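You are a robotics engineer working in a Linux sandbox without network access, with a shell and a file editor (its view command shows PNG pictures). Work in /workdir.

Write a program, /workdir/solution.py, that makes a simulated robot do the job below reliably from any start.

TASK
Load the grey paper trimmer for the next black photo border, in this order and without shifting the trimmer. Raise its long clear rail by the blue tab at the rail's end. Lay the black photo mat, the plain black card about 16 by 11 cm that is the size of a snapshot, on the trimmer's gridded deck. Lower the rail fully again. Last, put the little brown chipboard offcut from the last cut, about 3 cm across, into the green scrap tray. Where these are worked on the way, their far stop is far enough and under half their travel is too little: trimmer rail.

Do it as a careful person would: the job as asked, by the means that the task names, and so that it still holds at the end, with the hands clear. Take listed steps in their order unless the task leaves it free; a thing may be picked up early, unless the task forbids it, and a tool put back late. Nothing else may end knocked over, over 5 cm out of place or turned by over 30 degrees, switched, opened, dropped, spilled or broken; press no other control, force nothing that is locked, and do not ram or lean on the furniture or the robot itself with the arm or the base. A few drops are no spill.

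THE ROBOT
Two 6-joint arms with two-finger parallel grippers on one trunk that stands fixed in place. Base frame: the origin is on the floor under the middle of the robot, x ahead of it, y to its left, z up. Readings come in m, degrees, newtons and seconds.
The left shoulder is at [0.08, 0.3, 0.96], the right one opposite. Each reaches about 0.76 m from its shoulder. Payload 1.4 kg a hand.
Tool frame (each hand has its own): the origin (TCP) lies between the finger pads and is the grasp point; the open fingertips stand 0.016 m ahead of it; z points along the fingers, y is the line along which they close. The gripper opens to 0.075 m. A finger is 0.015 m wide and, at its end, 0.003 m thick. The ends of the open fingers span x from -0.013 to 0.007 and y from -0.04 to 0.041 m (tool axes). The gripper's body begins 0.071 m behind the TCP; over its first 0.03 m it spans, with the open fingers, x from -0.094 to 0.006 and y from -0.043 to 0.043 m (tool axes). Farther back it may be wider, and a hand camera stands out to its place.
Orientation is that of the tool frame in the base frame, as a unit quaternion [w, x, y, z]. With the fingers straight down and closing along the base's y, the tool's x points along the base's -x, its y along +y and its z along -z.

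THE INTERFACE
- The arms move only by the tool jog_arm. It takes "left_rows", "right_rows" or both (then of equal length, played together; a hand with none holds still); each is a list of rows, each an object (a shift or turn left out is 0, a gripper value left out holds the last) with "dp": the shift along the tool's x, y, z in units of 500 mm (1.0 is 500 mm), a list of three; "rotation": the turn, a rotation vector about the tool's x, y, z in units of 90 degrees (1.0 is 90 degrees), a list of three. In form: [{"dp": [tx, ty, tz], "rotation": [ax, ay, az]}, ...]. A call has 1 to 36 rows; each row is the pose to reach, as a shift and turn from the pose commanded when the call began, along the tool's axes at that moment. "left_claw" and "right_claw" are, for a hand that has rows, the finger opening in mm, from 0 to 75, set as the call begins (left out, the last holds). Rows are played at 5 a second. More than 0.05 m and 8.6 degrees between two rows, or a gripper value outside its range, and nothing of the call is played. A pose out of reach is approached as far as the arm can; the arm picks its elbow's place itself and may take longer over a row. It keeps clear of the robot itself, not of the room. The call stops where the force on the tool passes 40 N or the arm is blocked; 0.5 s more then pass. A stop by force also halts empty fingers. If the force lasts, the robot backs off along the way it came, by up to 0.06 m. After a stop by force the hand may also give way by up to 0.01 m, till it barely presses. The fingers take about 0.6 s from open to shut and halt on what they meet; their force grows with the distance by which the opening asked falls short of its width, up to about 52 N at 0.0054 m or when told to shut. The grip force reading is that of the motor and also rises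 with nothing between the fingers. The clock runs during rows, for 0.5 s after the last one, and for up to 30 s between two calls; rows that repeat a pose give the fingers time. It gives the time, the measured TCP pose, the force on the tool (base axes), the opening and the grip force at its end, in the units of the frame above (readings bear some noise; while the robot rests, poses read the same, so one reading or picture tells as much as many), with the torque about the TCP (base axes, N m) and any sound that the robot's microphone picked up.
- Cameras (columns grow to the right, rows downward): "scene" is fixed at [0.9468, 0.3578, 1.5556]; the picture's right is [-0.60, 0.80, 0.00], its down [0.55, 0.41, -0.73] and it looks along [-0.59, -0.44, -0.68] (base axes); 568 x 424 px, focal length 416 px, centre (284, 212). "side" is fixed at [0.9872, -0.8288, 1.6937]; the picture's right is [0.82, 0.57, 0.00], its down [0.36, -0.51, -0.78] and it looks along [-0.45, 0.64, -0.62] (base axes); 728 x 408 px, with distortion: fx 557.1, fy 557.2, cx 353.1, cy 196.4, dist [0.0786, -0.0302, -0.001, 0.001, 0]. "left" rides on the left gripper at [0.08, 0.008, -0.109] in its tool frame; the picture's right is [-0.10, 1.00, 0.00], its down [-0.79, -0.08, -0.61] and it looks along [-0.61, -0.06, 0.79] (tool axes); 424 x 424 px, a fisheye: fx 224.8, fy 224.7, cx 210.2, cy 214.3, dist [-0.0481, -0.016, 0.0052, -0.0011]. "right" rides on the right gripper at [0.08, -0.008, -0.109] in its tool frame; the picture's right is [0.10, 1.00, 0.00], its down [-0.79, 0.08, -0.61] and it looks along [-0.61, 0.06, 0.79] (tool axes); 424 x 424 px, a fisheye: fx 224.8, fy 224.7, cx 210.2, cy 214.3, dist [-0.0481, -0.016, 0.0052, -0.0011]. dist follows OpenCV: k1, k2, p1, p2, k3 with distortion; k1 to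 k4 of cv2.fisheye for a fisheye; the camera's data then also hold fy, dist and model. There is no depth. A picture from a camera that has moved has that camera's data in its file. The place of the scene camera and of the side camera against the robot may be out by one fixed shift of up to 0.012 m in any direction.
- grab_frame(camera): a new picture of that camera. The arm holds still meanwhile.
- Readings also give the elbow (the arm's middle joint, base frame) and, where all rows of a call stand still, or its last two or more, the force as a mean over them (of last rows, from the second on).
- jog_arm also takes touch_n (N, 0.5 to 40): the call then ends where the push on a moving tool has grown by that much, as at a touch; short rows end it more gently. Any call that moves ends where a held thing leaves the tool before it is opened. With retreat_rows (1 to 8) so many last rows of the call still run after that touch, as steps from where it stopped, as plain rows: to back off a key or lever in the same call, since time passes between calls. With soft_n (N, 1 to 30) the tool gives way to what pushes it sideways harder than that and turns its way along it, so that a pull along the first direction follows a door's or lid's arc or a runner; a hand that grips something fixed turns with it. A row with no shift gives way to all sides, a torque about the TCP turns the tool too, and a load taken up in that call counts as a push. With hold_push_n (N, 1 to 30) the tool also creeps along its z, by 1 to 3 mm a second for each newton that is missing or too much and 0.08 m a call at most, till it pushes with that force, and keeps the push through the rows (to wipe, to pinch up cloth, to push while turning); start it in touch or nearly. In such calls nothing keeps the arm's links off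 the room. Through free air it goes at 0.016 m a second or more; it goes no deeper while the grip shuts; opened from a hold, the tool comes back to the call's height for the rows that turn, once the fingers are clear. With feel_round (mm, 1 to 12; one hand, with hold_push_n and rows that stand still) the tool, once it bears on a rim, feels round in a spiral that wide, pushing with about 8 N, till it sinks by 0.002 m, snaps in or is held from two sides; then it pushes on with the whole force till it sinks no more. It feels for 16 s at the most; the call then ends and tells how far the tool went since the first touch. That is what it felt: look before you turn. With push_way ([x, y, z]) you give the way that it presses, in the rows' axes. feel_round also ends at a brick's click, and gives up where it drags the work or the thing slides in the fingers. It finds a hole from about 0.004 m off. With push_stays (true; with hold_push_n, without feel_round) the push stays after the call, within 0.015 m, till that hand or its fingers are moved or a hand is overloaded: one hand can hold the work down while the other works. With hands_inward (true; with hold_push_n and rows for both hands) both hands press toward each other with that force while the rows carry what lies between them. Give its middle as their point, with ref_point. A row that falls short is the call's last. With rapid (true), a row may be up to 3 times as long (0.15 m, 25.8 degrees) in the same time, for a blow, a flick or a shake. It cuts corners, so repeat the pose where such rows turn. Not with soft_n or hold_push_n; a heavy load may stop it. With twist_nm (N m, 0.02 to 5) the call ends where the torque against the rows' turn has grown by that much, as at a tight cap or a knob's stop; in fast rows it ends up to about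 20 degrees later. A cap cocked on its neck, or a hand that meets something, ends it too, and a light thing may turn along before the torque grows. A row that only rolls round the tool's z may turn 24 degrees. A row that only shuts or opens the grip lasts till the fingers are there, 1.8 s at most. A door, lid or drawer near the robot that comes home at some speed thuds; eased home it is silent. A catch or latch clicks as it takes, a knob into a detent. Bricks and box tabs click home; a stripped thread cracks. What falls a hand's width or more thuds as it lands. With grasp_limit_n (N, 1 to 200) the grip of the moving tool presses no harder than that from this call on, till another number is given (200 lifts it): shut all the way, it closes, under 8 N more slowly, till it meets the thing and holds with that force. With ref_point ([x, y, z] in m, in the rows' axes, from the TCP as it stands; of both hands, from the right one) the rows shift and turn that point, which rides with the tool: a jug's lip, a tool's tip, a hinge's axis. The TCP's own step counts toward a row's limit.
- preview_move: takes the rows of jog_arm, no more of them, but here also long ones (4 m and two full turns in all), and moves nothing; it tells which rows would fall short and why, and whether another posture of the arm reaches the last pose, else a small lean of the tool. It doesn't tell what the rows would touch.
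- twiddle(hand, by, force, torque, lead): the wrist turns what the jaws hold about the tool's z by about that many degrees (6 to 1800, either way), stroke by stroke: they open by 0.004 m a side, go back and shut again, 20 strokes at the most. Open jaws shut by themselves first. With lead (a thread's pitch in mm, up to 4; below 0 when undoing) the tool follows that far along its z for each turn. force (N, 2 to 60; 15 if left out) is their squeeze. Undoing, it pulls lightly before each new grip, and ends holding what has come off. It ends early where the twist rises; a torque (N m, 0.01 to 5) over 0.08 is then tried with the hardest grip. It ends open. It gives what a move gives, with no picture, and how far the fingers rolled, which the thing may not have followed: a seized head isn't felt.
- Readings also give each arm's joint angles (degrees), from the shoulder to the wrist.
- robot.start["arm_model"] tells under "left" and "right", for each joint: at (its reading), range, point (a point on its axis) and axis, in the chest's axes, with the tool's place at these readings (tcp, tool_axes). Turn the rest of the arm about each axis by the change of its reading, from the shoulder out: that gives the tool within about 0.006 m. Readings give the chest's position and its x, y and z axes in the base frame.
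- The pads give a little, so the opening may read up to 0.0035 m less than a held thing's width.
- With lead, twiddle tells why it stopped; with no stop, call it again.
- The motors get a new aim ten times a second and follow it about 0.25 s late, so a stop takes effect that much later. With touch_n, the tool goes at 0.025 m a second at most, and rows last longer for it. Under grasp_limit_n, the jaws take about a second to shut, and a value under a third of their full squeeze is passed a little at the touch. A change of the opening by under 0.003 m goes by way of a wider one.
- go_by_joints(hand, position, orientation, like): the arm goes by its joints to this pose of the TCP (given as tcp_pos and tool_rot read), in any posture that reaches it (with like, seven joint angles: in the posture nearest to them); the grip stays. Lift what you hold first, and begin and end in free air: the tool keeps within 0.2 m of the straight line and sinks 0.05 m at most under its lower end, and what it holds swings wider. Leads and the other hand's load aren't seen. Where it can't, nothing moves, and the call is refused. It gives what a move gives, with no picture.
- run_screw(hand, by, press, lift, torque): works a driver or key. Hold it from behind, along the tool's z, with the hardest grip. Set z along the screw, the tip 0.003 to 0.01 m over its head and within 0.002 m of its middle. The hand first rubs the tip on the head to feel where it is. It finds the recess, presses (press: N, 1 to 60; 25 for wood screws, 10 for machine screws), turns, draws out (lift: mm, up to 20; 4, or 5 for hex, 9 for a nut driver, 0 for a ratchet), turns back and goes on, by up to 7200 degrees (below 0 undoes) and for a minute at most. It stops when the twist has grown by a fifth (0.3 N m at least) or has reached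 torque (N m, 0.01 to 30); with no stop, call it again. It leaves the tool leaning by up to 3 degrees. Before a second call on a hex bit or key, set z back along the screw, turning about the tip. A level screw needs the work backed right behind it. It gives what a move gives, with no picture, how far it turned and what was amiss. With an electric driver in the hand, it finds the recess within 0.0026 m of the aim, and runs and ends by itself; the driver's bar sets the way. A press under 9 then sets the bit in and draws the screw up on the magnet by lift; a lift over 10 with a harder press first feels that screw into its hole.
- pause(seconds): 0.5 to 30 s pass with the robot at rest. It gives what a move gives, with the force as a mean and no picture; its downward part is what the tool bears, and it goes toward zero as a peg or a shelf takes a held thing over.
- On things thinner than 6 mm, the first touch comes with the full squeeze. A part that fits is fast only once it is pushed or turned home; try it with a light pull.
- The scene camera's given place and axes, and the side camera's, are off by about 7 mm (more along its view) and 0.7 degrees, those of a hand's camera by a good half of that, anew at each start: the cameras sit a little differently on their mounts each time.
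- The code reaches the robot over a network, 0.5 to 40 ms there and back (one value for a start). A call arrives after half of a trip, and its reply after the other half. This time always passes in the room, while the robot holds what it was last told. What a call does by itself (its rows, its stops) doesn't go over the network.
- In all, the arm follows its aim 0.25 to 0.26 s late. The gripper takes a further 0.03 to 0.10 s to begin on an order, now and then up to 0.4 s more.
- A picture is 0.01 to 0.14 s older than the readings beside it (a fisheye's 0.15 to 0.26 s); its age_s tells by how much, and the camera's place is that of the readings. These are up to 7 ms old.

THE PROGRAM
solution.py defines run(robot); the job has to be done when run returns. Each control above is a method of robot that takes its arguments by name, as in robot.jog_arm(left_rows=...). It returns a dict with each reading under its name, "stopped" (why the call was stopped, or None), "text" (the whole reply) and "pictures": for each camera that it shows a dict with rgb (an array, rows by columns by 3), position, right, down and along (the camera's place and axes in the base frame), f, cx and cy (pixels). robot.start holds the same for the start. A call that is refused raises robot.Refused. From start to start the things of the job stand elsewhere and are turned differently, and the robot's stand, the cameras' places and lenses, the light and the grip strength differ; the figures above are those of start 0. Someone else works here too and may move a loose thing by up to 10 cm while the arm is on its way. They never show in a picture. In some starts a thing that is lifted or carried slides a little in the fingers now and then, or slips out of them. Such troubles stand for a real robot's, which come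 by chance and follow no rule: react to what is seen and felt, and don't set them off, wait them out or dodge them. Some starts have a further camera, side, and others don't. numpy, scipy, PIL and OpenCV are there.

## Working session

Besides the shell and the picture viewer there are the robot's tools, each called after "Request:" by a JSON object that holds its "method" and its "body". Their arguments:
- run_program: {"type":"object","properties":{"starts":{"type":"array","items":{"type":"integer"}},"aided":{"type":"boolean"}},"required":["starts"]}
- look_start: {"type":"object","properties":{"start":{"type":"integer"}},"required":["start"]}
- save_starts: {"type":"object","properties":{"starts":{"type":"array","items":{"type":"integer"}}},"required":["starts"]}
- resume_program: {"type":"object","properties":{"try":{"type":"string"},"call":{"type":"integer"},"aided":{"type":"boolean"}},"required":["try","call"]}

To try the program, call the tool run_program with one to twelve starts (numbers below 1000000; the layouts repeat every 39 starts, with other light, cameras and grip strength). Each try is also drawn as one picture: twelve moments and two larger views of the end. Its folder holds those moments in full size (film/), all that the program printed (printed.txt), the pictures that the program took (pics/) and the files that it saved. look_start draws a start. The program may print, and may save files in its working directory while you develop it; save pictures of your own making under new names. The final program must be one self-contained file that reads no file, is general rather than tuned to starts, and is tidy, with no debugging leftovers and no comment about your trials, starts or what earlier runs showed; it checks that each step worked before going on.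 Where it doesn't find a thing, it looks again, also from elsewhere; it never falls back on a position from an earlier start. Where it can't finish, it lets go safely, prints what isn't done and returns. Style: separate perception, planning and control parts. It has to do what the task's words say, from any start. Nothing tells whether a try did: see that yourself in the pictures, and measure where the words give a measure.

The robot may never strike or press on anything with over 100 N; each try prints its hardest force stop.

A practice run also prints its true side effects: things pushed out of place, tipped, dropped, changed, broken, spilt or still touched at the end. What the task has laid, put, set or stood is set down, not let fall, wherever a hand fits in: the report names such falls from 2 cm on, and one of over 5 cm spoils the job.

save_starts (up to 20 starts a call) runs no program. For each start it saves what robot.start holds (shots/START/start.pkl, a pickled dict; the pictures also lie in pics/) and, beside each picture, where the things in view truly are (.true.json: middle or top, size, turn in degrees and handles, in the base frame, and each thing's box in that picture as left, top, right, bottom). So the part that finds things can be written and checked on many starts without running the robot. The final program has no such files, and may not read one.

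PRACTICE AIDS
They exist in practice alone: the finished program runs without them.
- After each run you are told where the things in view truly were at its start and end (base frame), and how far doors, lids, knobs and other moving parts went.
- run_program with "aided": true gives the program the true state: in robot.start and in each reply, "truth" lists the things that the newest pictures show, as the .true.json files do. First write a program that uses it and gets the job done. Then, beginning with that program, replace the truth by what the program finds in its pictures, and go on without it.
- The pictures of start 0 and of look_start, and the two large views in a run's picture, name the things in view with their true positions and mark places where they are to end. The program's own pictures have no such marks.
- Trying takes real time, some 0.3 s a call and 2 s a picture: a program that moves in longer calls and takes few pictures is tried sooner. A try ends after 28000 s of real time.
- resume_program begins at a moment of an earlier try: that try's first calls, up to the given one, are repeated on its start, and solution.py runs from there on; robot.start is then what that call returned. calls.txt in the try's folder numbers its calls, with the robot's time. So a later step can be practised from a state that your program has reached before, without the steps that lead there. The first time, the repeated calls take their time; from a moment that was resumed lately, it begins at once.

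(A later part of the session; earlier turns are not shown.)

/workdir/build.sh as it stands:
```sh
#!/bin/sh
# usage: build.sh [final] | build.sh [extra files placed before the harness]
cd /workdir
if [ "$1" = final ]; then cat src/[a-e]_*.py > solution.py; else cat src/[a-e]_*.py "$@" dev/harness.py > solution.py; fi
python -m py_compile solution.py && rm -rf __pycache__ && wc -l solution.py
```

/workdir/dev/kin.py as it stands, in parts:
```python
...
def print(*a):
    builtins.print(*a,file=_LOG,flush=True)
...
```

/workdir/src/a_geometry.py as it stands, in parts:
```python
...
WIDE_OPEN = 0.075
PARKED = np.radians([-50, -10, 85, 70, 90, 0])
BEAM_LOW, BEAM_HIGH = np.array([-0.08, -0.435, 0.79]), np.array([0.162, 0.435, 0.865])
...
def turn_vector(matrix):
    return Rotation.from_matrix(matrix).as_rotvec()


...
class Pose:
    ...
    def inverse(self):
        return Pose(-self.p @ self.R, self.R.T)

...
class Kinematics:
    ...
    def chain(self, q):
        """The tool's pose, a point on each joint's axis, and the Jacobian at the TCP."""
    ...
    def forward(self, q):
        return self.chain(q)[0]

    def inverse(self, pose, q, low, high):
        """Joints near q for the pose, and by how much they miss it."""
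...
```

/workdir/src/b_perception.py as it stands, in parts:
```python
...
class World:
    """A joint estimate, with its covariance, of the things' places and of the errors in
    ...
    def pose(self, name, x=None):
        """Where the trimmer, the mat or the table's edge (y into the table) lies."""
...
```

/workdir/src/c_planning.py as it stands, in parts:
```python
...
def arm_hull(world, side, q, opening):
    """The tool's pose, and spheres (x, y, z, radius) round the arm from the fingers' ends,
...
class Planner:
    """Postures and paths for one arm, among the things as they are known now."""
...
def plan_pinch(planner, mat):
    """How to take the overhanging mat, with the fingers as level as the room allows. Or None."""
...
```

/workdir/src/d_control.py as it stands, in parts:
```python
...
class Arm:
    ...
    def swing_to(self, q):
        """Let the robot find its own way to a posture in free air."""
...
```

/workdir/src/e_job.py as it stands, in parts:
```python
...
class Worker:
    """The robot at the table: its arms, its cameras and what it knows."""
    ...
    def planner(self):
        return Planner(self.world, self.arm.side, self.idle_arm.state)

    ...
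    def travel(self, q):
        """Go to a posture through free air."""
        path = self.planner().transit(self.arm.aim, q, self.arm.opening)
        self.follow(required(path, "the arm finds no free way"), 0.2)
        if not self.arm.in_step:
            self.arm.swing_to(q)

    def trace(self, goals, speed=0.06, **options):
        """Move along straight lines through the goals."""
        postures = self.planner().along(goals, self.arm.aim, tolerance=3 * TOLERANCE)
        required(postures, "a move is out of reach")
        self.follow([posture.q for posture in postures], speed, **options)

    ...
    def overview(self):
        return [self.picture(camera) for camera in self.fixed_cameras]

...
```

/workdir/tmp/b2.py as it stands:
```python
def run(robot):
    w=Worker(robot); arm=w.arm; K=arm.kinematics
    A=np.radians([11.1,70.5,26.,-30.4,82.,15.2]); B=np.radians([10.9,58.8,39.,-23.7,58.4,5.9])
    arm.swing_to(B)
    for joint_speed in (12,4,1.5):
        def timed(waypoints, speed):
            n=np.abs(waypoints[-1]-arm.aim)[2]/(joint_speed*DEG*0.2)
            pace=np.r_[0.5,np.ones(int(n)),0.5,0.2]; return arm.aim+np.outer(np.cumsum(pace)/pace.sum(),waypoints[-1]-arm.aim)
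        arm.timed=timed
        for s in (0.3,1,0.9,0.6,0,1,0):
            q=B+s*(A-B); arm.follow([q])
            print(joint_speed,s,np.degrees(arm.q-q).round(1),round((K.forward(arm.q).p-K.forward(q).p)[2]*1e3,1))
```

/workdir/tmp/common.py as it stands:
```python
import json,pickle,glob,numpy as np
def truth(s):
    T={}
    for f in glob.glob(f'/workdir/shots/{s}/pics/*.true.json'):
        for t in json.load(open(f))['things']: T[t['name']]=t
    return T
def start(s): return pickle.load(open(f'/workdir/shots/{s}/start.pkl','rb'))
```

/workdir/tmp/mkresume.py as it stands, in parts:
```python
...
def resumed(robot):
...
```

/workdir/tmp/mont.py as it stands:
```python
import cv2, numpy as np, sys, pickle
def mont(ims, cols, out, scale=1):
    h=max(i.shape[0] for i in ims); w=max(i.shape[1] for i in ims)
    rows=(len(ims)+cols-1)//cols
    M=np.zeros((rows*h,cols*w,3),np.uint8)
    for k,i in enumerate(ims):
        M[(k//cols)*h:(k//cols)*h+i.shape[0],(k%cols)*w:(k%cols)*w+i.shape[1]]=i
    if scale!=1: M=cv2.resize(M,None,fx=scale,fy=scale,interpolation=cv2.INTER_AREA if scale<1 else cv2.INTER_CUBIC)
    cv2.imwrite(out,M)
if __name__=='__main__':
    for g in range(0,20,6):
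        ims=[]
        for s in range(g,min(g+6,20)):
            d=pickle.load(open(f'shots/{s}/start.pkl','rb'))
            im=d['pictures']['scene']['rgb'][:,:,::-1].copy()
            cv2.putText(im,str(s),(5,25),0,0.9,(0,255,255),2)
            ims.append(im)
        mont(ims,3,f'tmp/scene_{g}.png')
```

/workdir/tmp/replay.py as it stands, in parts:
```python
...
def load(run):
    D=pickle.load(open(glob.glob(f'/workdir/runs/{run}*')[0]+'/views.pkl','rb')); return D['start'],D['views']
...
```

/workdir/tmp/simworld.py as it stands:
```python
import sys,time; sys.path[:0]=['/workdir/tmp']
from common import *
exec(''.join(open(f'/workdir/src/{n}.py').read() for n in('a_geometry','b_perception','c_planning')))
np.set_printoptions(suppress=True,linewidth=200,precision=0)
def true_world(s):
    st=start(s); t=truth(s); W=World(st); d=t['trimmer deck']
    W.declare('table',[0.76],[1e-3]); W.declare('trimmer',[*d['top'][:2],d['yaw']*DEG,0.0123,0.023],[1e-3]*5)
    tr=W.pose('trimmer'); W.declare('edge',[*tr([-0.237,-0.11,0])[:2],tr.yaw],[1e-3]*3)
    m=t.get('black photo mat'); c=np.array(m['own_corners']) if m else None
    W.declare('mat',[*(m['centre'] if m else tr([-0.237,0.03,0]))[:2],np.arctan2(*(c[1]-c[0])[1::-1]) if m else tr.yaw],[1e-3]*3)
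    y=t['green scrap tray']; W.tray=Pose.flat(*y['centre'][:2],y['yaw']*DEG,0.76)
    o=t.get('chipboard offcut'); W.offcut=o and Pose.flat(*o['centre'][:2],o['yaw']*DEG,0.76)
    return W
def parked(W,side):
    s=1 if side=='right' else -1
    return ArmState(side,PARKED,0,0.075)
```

Request:
{"method": "run_program", "body": {"starts": [8], "aided": true}}

```text
start 8: the program ran to its end; ended at 0 s after 1 calls; force stops 0; side effects: none; picture: runs/022_start8/film.png
truly, at the start (base frame, m): trimmer rail middle [0.631, -0.037, 0.774], turned to -0.0 degrees (shut 0.0, open 100.0); black photo mat middle [0.453, 0.198, 0.762], its own corners [[0.358, 0.219, 0.76], [0.467, 0.102, 0.76], [0.547, 0.177, 0.76], [0.438, 0.294, 0.76]], 100% lying open; trimmer deck top [0.599, 0.009, 0.771], turned -45.0 degrees; chipboard offcut middle [0.616, 0.282, 0.761], turned -5.0 degrees; green scrap tray middle [0.556, 0.346, 0.775], turned 39.0 degrees; beach snapshot middle [0.318, 0.361, 0.762], its own corners [[0.227, 0.372, 0.76], [0.342, 0.272, 0.76], [0.409, 0.349, 0.76], [0.294, 0.449, 0.761]], 100% lying open; hills snapshot middle [0.463, 0.463, 0.762], its own corners [[0.375, 0.485, 0.76], [0.476, 0.373, 0.76], [0.552, 0.441, 0.76], [0.45, 0.554, 0.76]], 100% lying open; swing-out ruler middle [0.532, 0.098, 0.768], turned to 0.0 degrees (shut 0.0, open 90.0); rubber brayer middle [0.424, 0.601, 0.772], turned -42.0 degrees; journal card middle [0.548, 0.598, 0.761], its own corners [[0.486, 0.585, 0.76], [0.542, 0.534, 0.76], [0.61, 0.61, 0.76], [0.554, 0.661, 0.76]], 100% lying open; paper trimmer middle [0.598, 0.015, 0.77], turned -45.0 degrees; fern card middle [0.756, 0.331, 0.763], its own corners [[0.706, 0.291, 0.76],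 [0.779, 0.272, 0.763], [0.805, 0.37, 0.762], [0.732, 0.39, 0.76]], 100% lying open; rubber roller middle [0.474, 0.658, 0.776], turned to -0.1 degrees (shut 0.0, open 360.0); narrow black mat middle [0.633, 0.583, 0.761], its own corners [[0.551, 0.516, 0.76], [0.572, 0.497, 0.76], [0.715, 0.65, 0.76], [0.694, 0.67, 0.76]], 100% lying open; width stop middle [0.725, 0.117, 0.779], slid to 0.0 (shut 0.0, open 0.09)
truly, at the end (base frame, m): trimmer rail middle [0.631, -0.037, 0.774], turned to -0.0 degrees (shut 0.0, open 100.0); black photo mat middle [0.453, 0.198, 0.762], its own corners [[0.358, 0.219, 0.76], [0.467, 0.102, 0.76], [0.547, 0.177, 0.76], [0.438, 0.294, 0.76]], 100% lying open; trimmer deck top [0.599, 0.009, 0.771], turned -45.0 degrees; chipboard offcut middle [0.616, 0.282, 0.761], turned -5.0 degrees; green scrap tray middle [0.556, 0.346, 0.775], turned 39.0 degrees; beach snapshot middle [0.318, 0.361, 0.762], its own corners [[0.227, 0.372, 0.76], [0.342, 0.272, 0.76], [0.409, 0.349, 0.76], [0.294, 0.449, 0.761]], 100% lying open; hills snapshot middle [0.463, 0.463, 0.762], its own corners [[0.375, 0.485, 0.76], [0.476, 0.373, 0.76], [0.552, 0.441, 0.76], [0.45, 0.554, 0.76]], 100% lying open; swing-out ruler middle [0.532, 0.098, 0.768], turned to 0.0 degrees (shut 0.0, open 90.0); rubber brayer middle [0.424, 0.601, 0.772], turned -42.0 degrees; journal card middle [0.548, 0.598, 0.761], its own corners [[0.486, 0.585, 0.76], [0.542, 0.534, 0.76], [0.61, 0.61, 0.76], [0.554, 0.661, 0.76]], 100% lying open; paper trimmer middle [0.598, 0.015, 0.77], turned -45.0 degrees; fern card middle [0.756, 0.331, 0.763], its own corners [[0.706, 0.291, 0.76], [0.779, 0.272, 0.763], [0.805, 0.37, 0.762], [0.732, 0.39, 0.76]], 100% lying open; rubber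 roller middle [0.474, 0.658, 0.776], turned to -0.1 degrees (shut 0.0, open 360.0); narrow black mat middle [0.633, 0.583, 0.761], its own corners [[0.551, 0.516, 0.76], [0.572, 0.497, 0.76], [0.715, 0.65, 0.76], [0.694, 0.67, 0.76]], 100% lying open; width stop middle [0.725, 0.117, 0.779], slid to 0.0 (shut 0.0, open 0.09)
truly, parts that move: trimmer rail turns from 0 (shut) to 100 (open) degrees: -0 at the start, -0 to -0 on the way, -0 at the end; swing-out ruler turns from 0 (shut) to 90 (open) degrees: 0 at the start, 0 to 0 on the way, 0 at the end; rubber roller turns from 0 (shut) to 360 (open) degrees: -0.1 at the start, -0.1 to -0.1 on the way, -0.1 at the end; width stop slides from 0 (shut) to 90 (open) mm: 0 at the start, 0 to 0 on the way, 0 at the end
    reply = self.robot.go_by_joints(hand=self.side, position=pose.p.tolist(),
                                    orientation=[w, x, y, z],
                                    like=np.degrees(np.insert(q, 2, 0)).tolist())
  File "solution.py", line 1791, in _w
    out = getattr(s.r, name)(**kw); _S['n'] += 1; _S['t'] = out.get('t', _S['t']); _S['last'] = out
           ~~~~~~~~~~~~^^
Refused: it found no way there; nothing moved
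```

```bash
cd /workdir && sed -i 's/arm.swing_to(B)/arm.swing_to(PARKED); arm.follow([np.radians([10,10,85,0,80,0]),B],0.2)/' tmp/b2.py && ./build.sh tmp/b2.py
```

```text
1851 solution.py
```

Request:
{"method": "run_program", "body": {"starts": [8], "aided": true}}

```text
start 8: the program ran to its end; ended at 86 s after 25 calls; force stops 0; side effects: none; picture: runs/023_start8/film.png
truly, at the start (base frame, m): trimmer rail middle [0.631, -0.037, 0.774], turned to -0.0 degrees (shut 0.0, open 100.0); black photo mat middle [0.453, 0.198, 0.762], its own corners [[0.358, 0.219, 0.76], [0.467, 0.102, 0.76], [0.547, 0.177, 0.76], [0.438, 0.294, 0.76]], 100% lying open; trimmer deck top [0.599, 0.009, 0.771], turned -45.0 degrees; chipboard offcut middle [0.616, 0.282, 0.761], turned -5.0 degrees; green scrap tray middle [0.556, 0.346, 0.775], turned 39.0 degrees; beach snapshot middle [0.318, 0.361, 0.762], its own corners [[0.227, 0.372, 0.76], [0.342, 0.272, 0.76], [0.409, 0.349, 0.76], [0.294, 0.449, 0.761]], 100% lying open; hills snapshot middle [0.463, 0.463, 0.762], its own corners [[0.375, 0.485, 0.76], [0.476, 0.373, 0.76], [0.552, 0.441, 0.76], [0.45, 0.554, 0.76]], 100% lying open; swing-out ruler middle [0.532, 0.098, 0.768], turned to 0.0 degrees (shut 0.0, open 90.0); rubber brayer middle [0.424, 0.601, 0.772], turned -42.0 degrees; journal card middle [0.548, 0.598, 0.761], its own corners [[0.486, 0.585, 0.76], [0.542, 0.534, 0.76], [0.61, 0.61, 0.76], [0.554, 0.661, 0.76]], 100% lying open; paper trimmer middle [0.598, 0.015, 0.77], turned -45.0 degrees; fern card middle [0.756, 0.331, 0.763], its own corners [[0.706, 0.291, 0.76], [0.779, 0.272, 0.763], [0.805, 0.37, 0.762], [0.732, 0.39, 0.76]], 100% lying open; rubber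 roller middle [0.474, 0.658, 0.776], turned to -0.1 degrees (shut 0.0, open 360.0); narrow black mat middle [0.633, 0.583, 0.761], its own corners [[0.551, 0.516, 0.76], [0.572, 0.497, 0.76], [0.715, 0.65, 0.76], [0.694, 0.67, 0.76]], 100% lying open; width stop middle [0.725, 0.117, 0.779], slid to 0.0 (shut 0.0, open 0.09)
truly, at the end (base frame, m): trimmer rail middle [0.631, -0.037, 0.774], turned to -0.0 degrees (shut 0.0, open 100.0); black photo mat middle [0.453, 0.198, 0.762], its own corners [[0.358, 0.219, 0.76], [0.467, 0.102, 0.76], [0.547, 0.177, 0.76], [0.438, 0.294, 0.76]], 100% lying open; trimmer deck top [0.599, 0.009, 0.771], turned -45.0 degrees; chipboard offcut middle [0.616, 0.282, 0.761], turned -5.0 degrees; green scrap tray middle [0.556, 0.346, 0.775], turned 39.0 degrees; width stop middle [0.725, 0.117, 0.779], slid to 0.0 (shut 0.0, open 0.09); paper trimmer middle [0.598, 0.015, 0.77], turned -45.0 degrees; swing-out ruler middle [0.532, 0.098, 0.768], turned to 0.0 degrees (shut 0.0, open 90.0); orange wheel-print strip middle [0.934, 0.207, 0.766], its own corners [[0.833, 0.192, 0.765], [1.036, 0.199, 0.766], [1.035, 0.221, 0.766], [0.832, 0.214, 0.765]], 100% lying open; fern card middle [0.756, 0.331, 0.763], its own corners [[0.706, 0.291, 0.76], [0.779, 0.272, 0.763], [0.805, 0.37, 0.762], [0.732, 0.39, 0.76]], 100% lying open
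truly, parts that move: trimmer rail turns from 0 (shut) to 100 (open) degrees: -0 at the start, -0 to -0 on the way, -0 at the end; swing-out ruler turns from 0 (shut) to 90 (open) degrees: 0 at the start, 0 to 0 on the way, 0 at the end; rubber roller turns from 0 (shut) to 360 (open) degrees: -0.1 at the start, -0.1 to -0.1 on the way, -0.1 at the end; width stop slides from 0 (shut) to 90 (open) mm: 0 at the start, 0 to 0 on the way, 0 at the end
12 0.3 [ 0.1  0.1 -0.1  0.  -0.1  0. ] -0.9
12 1 [ 0.2  1.6 -3.4  0.9  0.1 -0. ] 4.0
12 0.9 [0.  0.3 0.9 0.4 0.3 0.2] -13.2
12 0.6 [-0.1 -0.1  0.6  0.   0.1  0.3] -3.8
12 0 [-0.1  0.1  0.9 -0.   0.2 -0. ] -8.6
12 1 [ 0.1 -0.5  0.5 -0.3  0.  -0.2] 4.2
12 0 [-0.1  0.5 -0.5  0.6  0.2  0.2] -3.9
4 0.3 [ 0.   0.1 -0.2 -0.5 -0.1  0.1] 2.1
4 1 [ 0.1 -0.3 -0.1  0.4 -0.2 -0.2] 3.0
4 0.9 [0.  0.1 0.4 0.2 0.2 0.2] -5.8
4 0.6 [-0.1 -0.2  1.  -0.1  0.   0. ] -5.6
4 0 [-0.1  0.8 -1.2  1.2  0.2  0. ] -4.7
4 1 [ 0.2  3.2 -6.6  3.1 -0.1 -0. ] 2.2
4 0 [ 0.   0.6 -0.5  0.5  0.5  0.3] -4.7
1.5 0.3 [ 0.1  0.1 -0.6 -0.1 -0.3 -0.1] 3.7
1.5 1 [ 0.1 -0.   0.3 -0.8 -0.3  0.1] 0.9
1.5 0.9 [ 0.1  0.3  0.1  0.4  0.3 -0.1] -6.9
1.5 0.6 [-0.   0.1  0.7  0.2  0.4  0.1] -8.0
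1.5 0 [-0.1  0.2  0.2  0.9  0.   0.2] -8.1
1.5 1 [ 0.2  1.1 -2.   0.3  0.   0.1] 1.2
1.5 0 [-0.1  0.4 -0.   1.   0.3  0.2] -8.4
```

```bash
cd /workdir && cat > tmp/b1.py <<'EOF'
def run(robot):
    w=resumed(robot); W=w.world; arm=w.arm
    p=plan_pinch(w.planner(),W.pose("mat"))
    try: w.travel(p.q); w.trace(p.way_in[:2],0.05)
    except Setback: pass
    print(_S['last']['text'][-700:])
    w.overview()
EOF
python tmp/mkresume.py 020_start0 56 tmp/b1.py
```

```text
1857 solution.py
```

Request:
{"method": "resume_program", "body": {"try": "020_start0", "call": 56}}

```text
start 0: the program ran to its end; ended at 149 s after 4 calls; force stops 0; side effects: none; picture: runs/024_start0/film.png
truly, at the start (base frame, m): trimmer rail middle [0.595, -0.143, 0.774], turned to -0.0 degrees (shut 0.0, open 100.0); black photo mat middle [0.417, 0.092, 0.762], its own corners [[0.323, 0.113, 0.76], [0.432, -0.004, 0.76], [0.512, 0.071, 0.76], [0.403, 0.188, 0.76]], 100% lying open; trimmer deck top [0.563, -0.097, 0.771], turned -45.0 degrees; chipboard offcut middle [0.488, 0.142, 0.761], turned -38.0 degrees; green scrap tray middle [0.563, 0.191, 0.775], turned -51.0 degrees; hills snapshot middle [0.428, 0.357, 0.762], its own corners [[0.339, 0.379, 0.76], [0.441, 0.267, 0.76], [0.516, 0.335, 0.76], [0.415, 0.448, 0.76]], 100% lying open; beach snapshot middle [0.283, 0.255, 0.762], its own corners [[0.192, 0.266, 0.76], [0.307, 0.166, 0.76], [0.374, 0.243, 0.76], [0.259, 0.343, 0.761]], 100% lying open; rubber brayer middle [0.388, 0.495, 0.772], turned -42.0 degrees; journal card middle [0.513, 0.491, 0.761], its own corners [[0.45, 0.479, 0.76], [0.506, 0.428, 0.76], [0.575, 0.504, 0.76], [0.519, 0.555, 0.76]], 100% lying open; rubber roller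 middle [0.438, 0.552, 0.776], turned to -0.1 degrees (shut 0.0, open 360.0); paper trimmer middle [0.563, -0.091, 0.77], turned -45.0 degrees; narrow black mat middle [0.597, 0.477, 0.761], its own corners [[0.515, 0.41, 0.76], [0.536, 0.391, 0.76], [0.68, 0.544, 0.76], [0.659, 0.564, 0.76]], 100% lying open; swing-out ruler middle [0.496, -0.008, 0.768], turned to 0.0 degrees (shut 0.0, open 90.0); fern card middle [0.72, 0.225, 0.763], its own corners [[0.671, 0.185, 0.76], [0.744, 0.166, 0.763], [0.77, 0.264, 0.762], [0.697, 0.284, 0.76]], 100% lying open; cream card blank middle [0.569, 0.654, 0.762], its own corners [[0.557, 0.564, 0.76], [0.658, 0.672, 0.76], [0.581, 0.744, 0.76], [0.48, 0.636, 0.76]], 100% lying open; width stop middle [0.689, 0.011, 0.779], slid to 0.0 (shut 0.0, open 0.09)
truly, at the end (base frame, m): trimmer rail middle [0.745, 0.006, 0.97], turned to 99.0 degrees (shut 0.0, open 100.0); black photo mat middle [0.352, -0.006, 0.762], its own corners [[0.256, 0.01, 0.759], [0.37, -0.102, 0.759], [0.447, -0.023, 0.76], [0.333, 0.089, 0.76]], 100% lying open; trimmer deck top [0.564, -0.097, 0.771], turned -45.0 degrees; chipboard offcut middle [0.488, 0.142, 0.761], turned -38.0 degrees; green scrap tray middle [0.563, 0.191, 0.775], turned -51.0 degrees; swing-out ruler middle [0.496, -0.009, 0.768], turned to 0.0 degrees (shut 0.0, open 90.0); paper trimmer middle [0.563, -0.091, 0.77], turned -45.0 degrees; beach snapshot middle [0.283, 0.255, 0.762], its own corners [[0.192, 0.266, 0.76], [0.307, 0.166, 0.76], [0.374, 0.243, 0.76], [0.259, 0.343, 0.761]], 100% lying open; width stop middle [0.689, 0.011, 0.779], slid to 0.0 (shut 0.0, open 0.09); hills snapshot middle [0.428, 0.357, 0.762], its own corners [[0.339, 0.379, 0.76], [0.441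, 0.267, 0.76], [0.516, 0.335, 0.76], [0.415, 0.448, 0.76]], 100% lying open
truly, parts that move: trimmer rail turns from 0 (shut) to 100 (open) degrees: -0 at the start, -0 to 99 on the way, 99 at the end; rubber roller turns from 0 (shut) to 360 (open) degrees: -0.1 at the start, -0.1 to -0.1 on the way, -0.1 at the end; swing-out ruler turns from 0 (shut) to 90 (open) degrees: 0 at the start, 0 to 0 on the way, 0 at the end; width stop slides from 0 (shut) to 90 (open) mm: 0 at the start, 0 to 0 on the way, 0 at the end
t angles: [69.2, 75.7, 0.0, 37.2, 85.7, 131.6, 35.7]
left_elbow: [0.1581, 0.0419, 1.025]
left hand out of reach, approached as far as the arm can: row 5 (row 5: the arm would meet the robot's body; short by 0.005 m and 0.0 degrees)
right_tcp_pos: [0.2516, -0.5286, 1.1195]
right_tool_rot: [0.276, 0.401, 0.864, -0.128]
right_force: [0.8, 1.1, 0.7]
right_ft_torque: [-0.07, 0.0, -0.01]
right_grip_width: 0.0749
right_grip_force: 0.0
right_joint angles: [-50.1, -10.1, 0.0, 85.2, 69.5, 89.9, -0.3]
right_elbow: [0.043, -0.2801, 1.2199]
left joints allow a turn about the tool's z of: [80.0, 0.0]
chest position: [-0.0001, -0.0001, 0.9598]
chest axes: [[1.0, 0.0, 0.0], [0.0, 1.0, 0.0], [0.0, 0.0, 1.0]]
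```

```bash
cd /workdir/tmp && cat > t_g.py <<'EOF'
from simworld import *
W=true_world(0); P=Planner(W,'left',parked(W,'right')); np.set_printoptions(precision=0)
for q,o in (([69.2,75.7,37.2,85.7,131.6,35.7],0.0516),([55.6,47.5,136.9,-72.4,124.5,-74.6],0.0016)):
    tool,hull=arm_hull(W,'left',np.radians(q),o)
    b=np.abs((hull[:,:3]-P.centres)@P.axes)-P.halves; d=np.linalg.norm(b.clip(0),axis=-1)+b.max(-1).clip(None,0)-hull[:,3]
    print(W.kinematics['left'].chain(np.radians(q))[1]*1e3)
    for k in range(3): i=d[k].argmin(); print(k,i,hull[i]*1e3,round(d[k,i]*1e3))
EOF
python t_g.py; python - <<'EOF'
import cv2,glob
fs=sorted(glob.glob('/workdir/runs/024_start0/pics/*s*.png')); print(fs)
import sys; sys.path.insert(0,'/workdir/tmp')
from mont import mont
mont([cv2.imread(f) for f in fs[-2:]],2,'/workdir/tmp/a.png',1.2)
EOF
```

```text
[[  60.  300.  919.]
 [  67.  281.  960.]
 [ 158.   42. 1025.]
 [ 246. -191.  985.]
 [ 251. -204.  902.]
 [ 257. -152.  890.]]
0 24 [171. -53. 874.  19.] -1
1 34 [ 158.   42. 1025.   43.] 172
2 30 [ 246. -191.  985.   43.] 106
[[  60.  300.  919.]
 [  71.  283.  960.]
 [ 181.  123. 1138.]
 [ 204.   89.  889.]
 [ 251.   20.  898.]
 [ 275.   21.  851.]]
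0 30 [204.  89. 889.  43.] 11
1 32 [ 193.  106. 1014.   43.] 124
2 29 [257.  10. 928.  43.] 256
['/workdir/runs/024_start0/pics/078_scene.png', '/workdir/runs/024_start0/pics/079_side.png']
```

View /workdir/tmp/a.png

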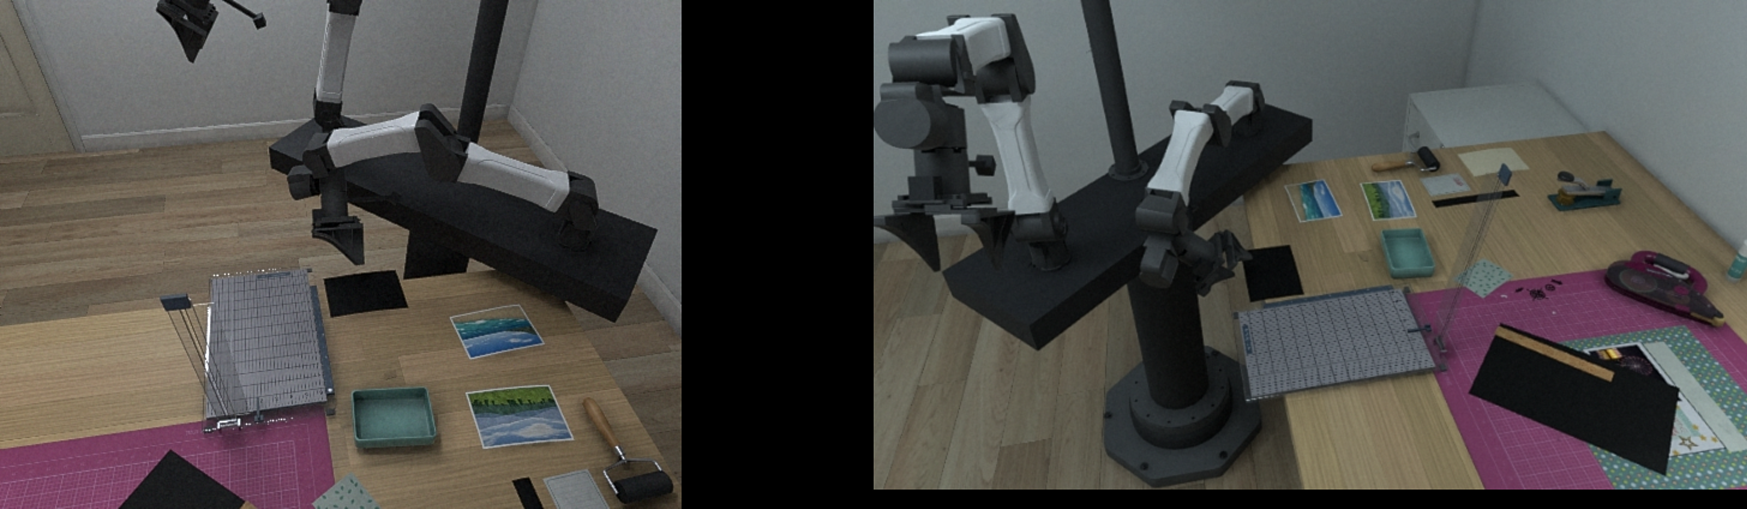

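```bash
cd /workdir && cat > tmp/b2.py <<'EOF'
def run(robot):
    import pickle
    w=Worker(robot); arm=w.arm; K=arm.kinematics; W=w.world
    w.idle_arm.swing_to(PARKED); P=w.planner(); rng=np.random.default_rng(1); out=[]; count={}
    c,h=(BEAM_LOW+BEAM_HIGH)/2,(BEAM_HIGH-BEAM_LOW)/2
    for _ in range(400000):
        q=np.radians(rng.uniform([-30,0,40,-80,30,-110],[85,100,160,80,150,110]))
        hull=arm_hull(W,'left',q,WIDE_OPEN)[1]
        b=np.abs(hull[:,:3]-c)-h; d=np.linalg.norm(b.clip(0),axis=-1)+b.max(-1).clip(None,0)-hull[:,3]
        i=int(d.argmin()); 
        if not -0.012<d[i]<0.028 or hull[:,0].min()<0.10 or hull[:,2].min()<0.75 or count.get(i,0)>(120 if i>=24 else 25): continue
        count[i]=count.get(i,0)+1
        up=q-np.radians([0,30,0,0,0,0]); qs=[*np.linspace(arm.q,up,5)[1:],(up+q)/2,q]
        o=arm.commanded_pose.inverse(); st=[o@K.forward(x) for x in qs]
        try: r=robot.preview_move(left_rows=[{"dp":(s.p/0.5).tolist(),"rotation":(turn_vector(s.R)/(np.pi/2)).tolist()} for s in st]); t=r['text']
        except robot.Refused as e: t="REFUSED "+str(e)
        out.append((q,t))
        if len(out)>=1100: break
    pickle.dump(out,open('prev.pkl','wb')); print(len(out),list(r))
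EOF
./build.sh tmp/b2.py
```

```text
1858 solution.py
```

Request:
{"method": "run_program", "body": {"starts": [0], "aided": true}}

```text
start 0: the program ran to its end; ended at 156 s after 1099 calls; force stops 0; side effects: none; picture: runs/025_start0/film.png
truly, at the start (base frame, m): trimmer rail middle [0.595, -0.143, 0.774], turned to -0.0 degrees (shut 0.0, open 100.0); black photo mat middle [0.417, 0.092, 0.762], its own corners [[0.323, 0.113, 0.76], [0.432, -0.004, 0.76], [0.512, 0.071, 0.76], [0.403, 0.188, 0.76]], 100% lying open; trimmer deck top [0.563, -0.097, 0.771], turned -45.0 degrees; chipboard offcut middle [0.488, 0.142, 0.761], turned -38.0 degrees; green scrap tray middle [0.563, 0.191, 0.775], turned -51.0 degrees; hills snapshot middle [0.428, 0.357, 0.762], its own corners [[0.339, 0.379, 0.76], [0.441, 0.267, 0.76], [0.516, 0.335, 0.76], [0.415, 0.448, 0.76]], 100% lying open; beach snapshot middle [0.283, 0.255, 0.762], its own corners [[0.192, 0.266, 0.76], [0.307, 0.166, 0.76], [0.374, 0.243, 0.76], [0.259, 0.343, 0.761]], 100% lying open; rubber brayer middle [0.388, 0.495, 0.772], turned -42.0 degrees; journal card middle [0.513, 0.491, 0.761], its own corners [[0.45, 0.479, 0.76], [0.506, 0.428, 0.76], [0.575, 0.504, 0.76], [0.519, 0.555, 0.76]], 100% lying open; rubber roller middle [0.438, 0.552, 0.776], turned to -0.1 degrees (shut 0.0, open 360.0); paper trimmer middle [0.563, -0.091, 0.77], turned -45.0 degrees; narrow black mat middle [0.597, 0.477, 0.761], its own corners [[0.515, 0.41, 0.76], [0.536, 0.391, 0.76], [0.68, 0.544, 0.76], [0.659, 0.564, 0.76]], 100% lying open; swing-out ruler middle [0.496, -0.008, 0.768], turned to 0.0 degrees (shut 0.0, open 90.0); fern card middle [0.72, 0.225, 0.763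], its own corners [[0.671, 0.185, 0.76], [0.744, 0.166, 0.763], [0.77, 0.264, 0.762], [0.697, 0.284, 0.76]], 100% lying open; cream card blank middle [0.569, 0.654, 0.762], its own corners [[0.557, 0.564, 0.76], [0.658, 0.672, 0.76], [0.581, 0.744, 0.76], [0.48, 0.636, 0.76]], 100% lying open; width stop middle [0.689, 0.011, 0.779], slid to 0.0 (shut 0.0, open 0.09)
truly, at the end (base frame, m): trimmer rail middle [0.595, -0.143, 0.774], turned to -0.0 degrees (shut 0.0, open 100.0); black photo mat middle [0.417, 0.092, 0.762], its own corners [[0.323, 0.113, 0.76], [0.432, -0.004, 0.76], [0.512, 0.071, 0.76], [0.403, 0.188, 0.76]], 100% lying open; trimmer deck top [0.563, -0.097, 0.771], turned -45.0 degrees; chipboard offcut middle [0.488, 0.142, 0.761], turned -38.0 degrees; green scrap tray middle [0.563, 0.191, 0.775], turned -51.0 degrees; hills snapshot middle [0.428, 0.357, 0.762], its own corners [[0.339, 0.379, 0.76], [0.441, 0.267, 0.76], [0.516, 0.335, 0.76], [0.415, 0.448, 0.76]], 100% lying open; beach snapshot middle [0.283, 0.255, 0.762], its own corners [[0.192, 0.266, 0.76], [0.307, 0.166, 0.76], [0.374, 0.243, 0.76], [0.259, 0.343, 0.761]], 100% lying open; rubber brayer middle [0.388, 0.495, 0.772], turned -42.0 degrees; journal card middle [0.513, 0.491, 0.761], its own corners [[0.45, 0.479, 0.76], [0.506, 0.428, 0.76], [0.575, 0.504, 0.76], [0.519, 0.555, 0.76]], 100% lying open; rubber roller middle [0.438, 0.552, 0.776], turned to -0.1 degrees (shut 0.0, open 360.0); narrow black mat middle [0.597, 0.477, 0.761], its own corners [[0.515, 0.41, 0.76], [0.536, 0.391, 0.76], [0.68, 0.544, 0.76], [0.659, 0.564, 0.76]], 100% lying open; swing-out ruler middle [0.496, -0.008, 0.768], turned to 0.0 degrees (shut 0.0, open 90.0); fern card middle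 [0.72, 0.225, 0.763], its own corners [[0.671, 0.185, 0.76], [0.744, 0.166, 0.763], [0.77, 0.264, 0.762], [0.697, 0.284, 0.76]], 100% lying open; cream card blank middle [0.569, 0.654, 0.762], its own corners [[0.557, 0.564, 0.76], [0.658, 0.672, 0.76], [0.581, 0.744, 0.76], [0.48, 0.636, 0.76]], 100% lying open; width stop middle [0.689, 0.011, 0.779], slid to 0.0 (shut 0.0, open 0.09); paper trimmer middle [0.563, -0.091, 0.77], turned -45.0 degrees
truly, parts that move: trimmer rail turns from 0 (shut) to 100 (open) degrees: -0 at the start, -0 to -0 on the way, -0 at the end; rubber roller turns from 0 (shut) to 360 (open) degrees: -0.1 at the start, -0.1 to -0.1 on the way, -0.1 at the end; swing-out ruler turns from 0 (shut) to 90 (open) degrees: 0 at the start, 0 to 0 on the way, 0 at the end; width stop slides from 0 (shut) to 90 (open) mm: 0 at the start, 0 to 0 on the way, 0 at the end
1098 ['stopped', 'text', 'every row is in reach', 'truth', 'pictures']
```

```bash
cd /workdir/tmp && cat > t_prev.py <<'EOF'
from simworld import *
import pickle,re
W=World(start(0)); D=pickle.load(open('../runs/025_start0/prev.pkl','rb'))
print(next(t for q,t in D if 'body' in t)[:500])
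c,h=(BEAM_LOW+BEAM_HIGH)/2,(BEAM_HIGH-BEAM_LOW)/2; R={}
for q,t in D:
    hull=arm_hull(W,'left',q,WIDE_OPEN)[1]
    b=np.abs(hull[:,:3]-c)-h; d=np.linalg.norm(b.clip(0),axis=-1)+b.max(-1).clip(None,0)-hull[:,3]; i=int(d.argmin())
    where='top' if b[i,0]<0.3*b[i,2] else 'front' if b[i,2]<0.3*b[i,0] else 'edge'
    R.setdefault((i//2*2 if i<24 else i),{}).setdefault(where,[]).append((d[i]*1e3,'body' in t))
for i in sorted(R):
    print(i,' | '.join(f"{k} n{len(v)} ok>={min([x for x,y in v if not y],default=99):.0f} bad<={max([x for x,y in v if y],default=-99):.0f}" for k,v in sorted(R[i].items())))
EOF
python t_prev.py
```

```text
left hand would fall short: row 6 (row 6: the arm would meet the robot's body; short by 0.006 m and 3.0 degrees; no clear posture reaches the last pose from here; it does with the tool turned by [-13.0, -1.0, 8.0] degrees about the base axes)
0 edge n7 ok>=9 bad<=-99 | front n28 ok>=5 bad<=3 | top n17 ok>=-4 bad<=0
2 edge n8 ok>=6 bad<=-5 | front n42 ok>=-7 bad<=15 | top n2 ok>=8 bad<=-11
4 edge n19 ok>=1 bad<=-99 | front n13 ok>=-0 bad<=-0 | top n20 ok>=-3 bad<=18
6 edge n24 ok>=-8 bad<=-1 | front n17 ok>=4 bad<=-4 | top n11 ok>=0 bad<=5
8 edge n26 ok>=-10 bad<=8 | front n6 ok>=21 bad<=-8 | top n7 ok>=-9 bad<=-6
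10 edge n9 ok>=12 bad<=-99 | front n33 ok>=-6 bad<=1 | top n10 ok>=-7 bad<=-11
12 edge n9 ok>=5 bad<=-99 | front n41 ok>=-1 bad<=-2 | top n2 ok>=2 bad<=-10
14 edge n10 ok>=-5 bad<=-99 | front n12 ok>=-2 bad<=-5 | top n14 ok>=-11 bad<=1
16 edge n11 ok>=7 bad<=-99 | front n20 ok>=-2 bad<=-9 | top n4 ok>=-3 bad<=-10
18 edge n4 ok>=-4 bad<=-99 | front n9 ok>=15 bad<=17 | top n2 ok>=-2 bad<=-99
22 edge n12 ok>=-1 bad<=11 | front n27 ok>=-4 bad<=-5 | top n6 ok>=9 bad<=-0
24 edge n29 ok>=-8 bad<=2 | front n56 ok>=-7 bad<=-2 | top n36 ok>=-11 bad<=-4
25 edge n13 ok>=3 bad<=-99 | front n10 ok>=20 bad<=5 | top n9 ok>=-6 bad<=15
26 edge n37 ok>=-9 bad<=0 | front n18 ok>=-6 bad<=1 | top n3 ok>=99 bad<=-5
27 edge n43 ok>=-6 bad<=-3 | front n6 ok>=-1 bad<=-7
28 edge n82 ok>=-11 bad<=1 | front n19 ok>=-8 bad<=-3 | top n20 ok>=-9 bad<=-8
29 edge n27 ok>=-11 bad<=-10 | front n8 ok>=-11 bad<=-99 | top n1 ok>=99 bad<=-11
30 edge n69 ok>=-9 bad<=-7 | front n19 ok>=3 bad<=5 | top n33 ok>=-8 bad<=-8
31 edge n39 ok>=-3 bad<=1 | front n17 ok>=-10 bad<=-10
32 edge n15 ok>=-0 bad<=-99 | front n2 ok>=-6 bad<=-99
33 edge n5 ok>=6 bad<=-6
```

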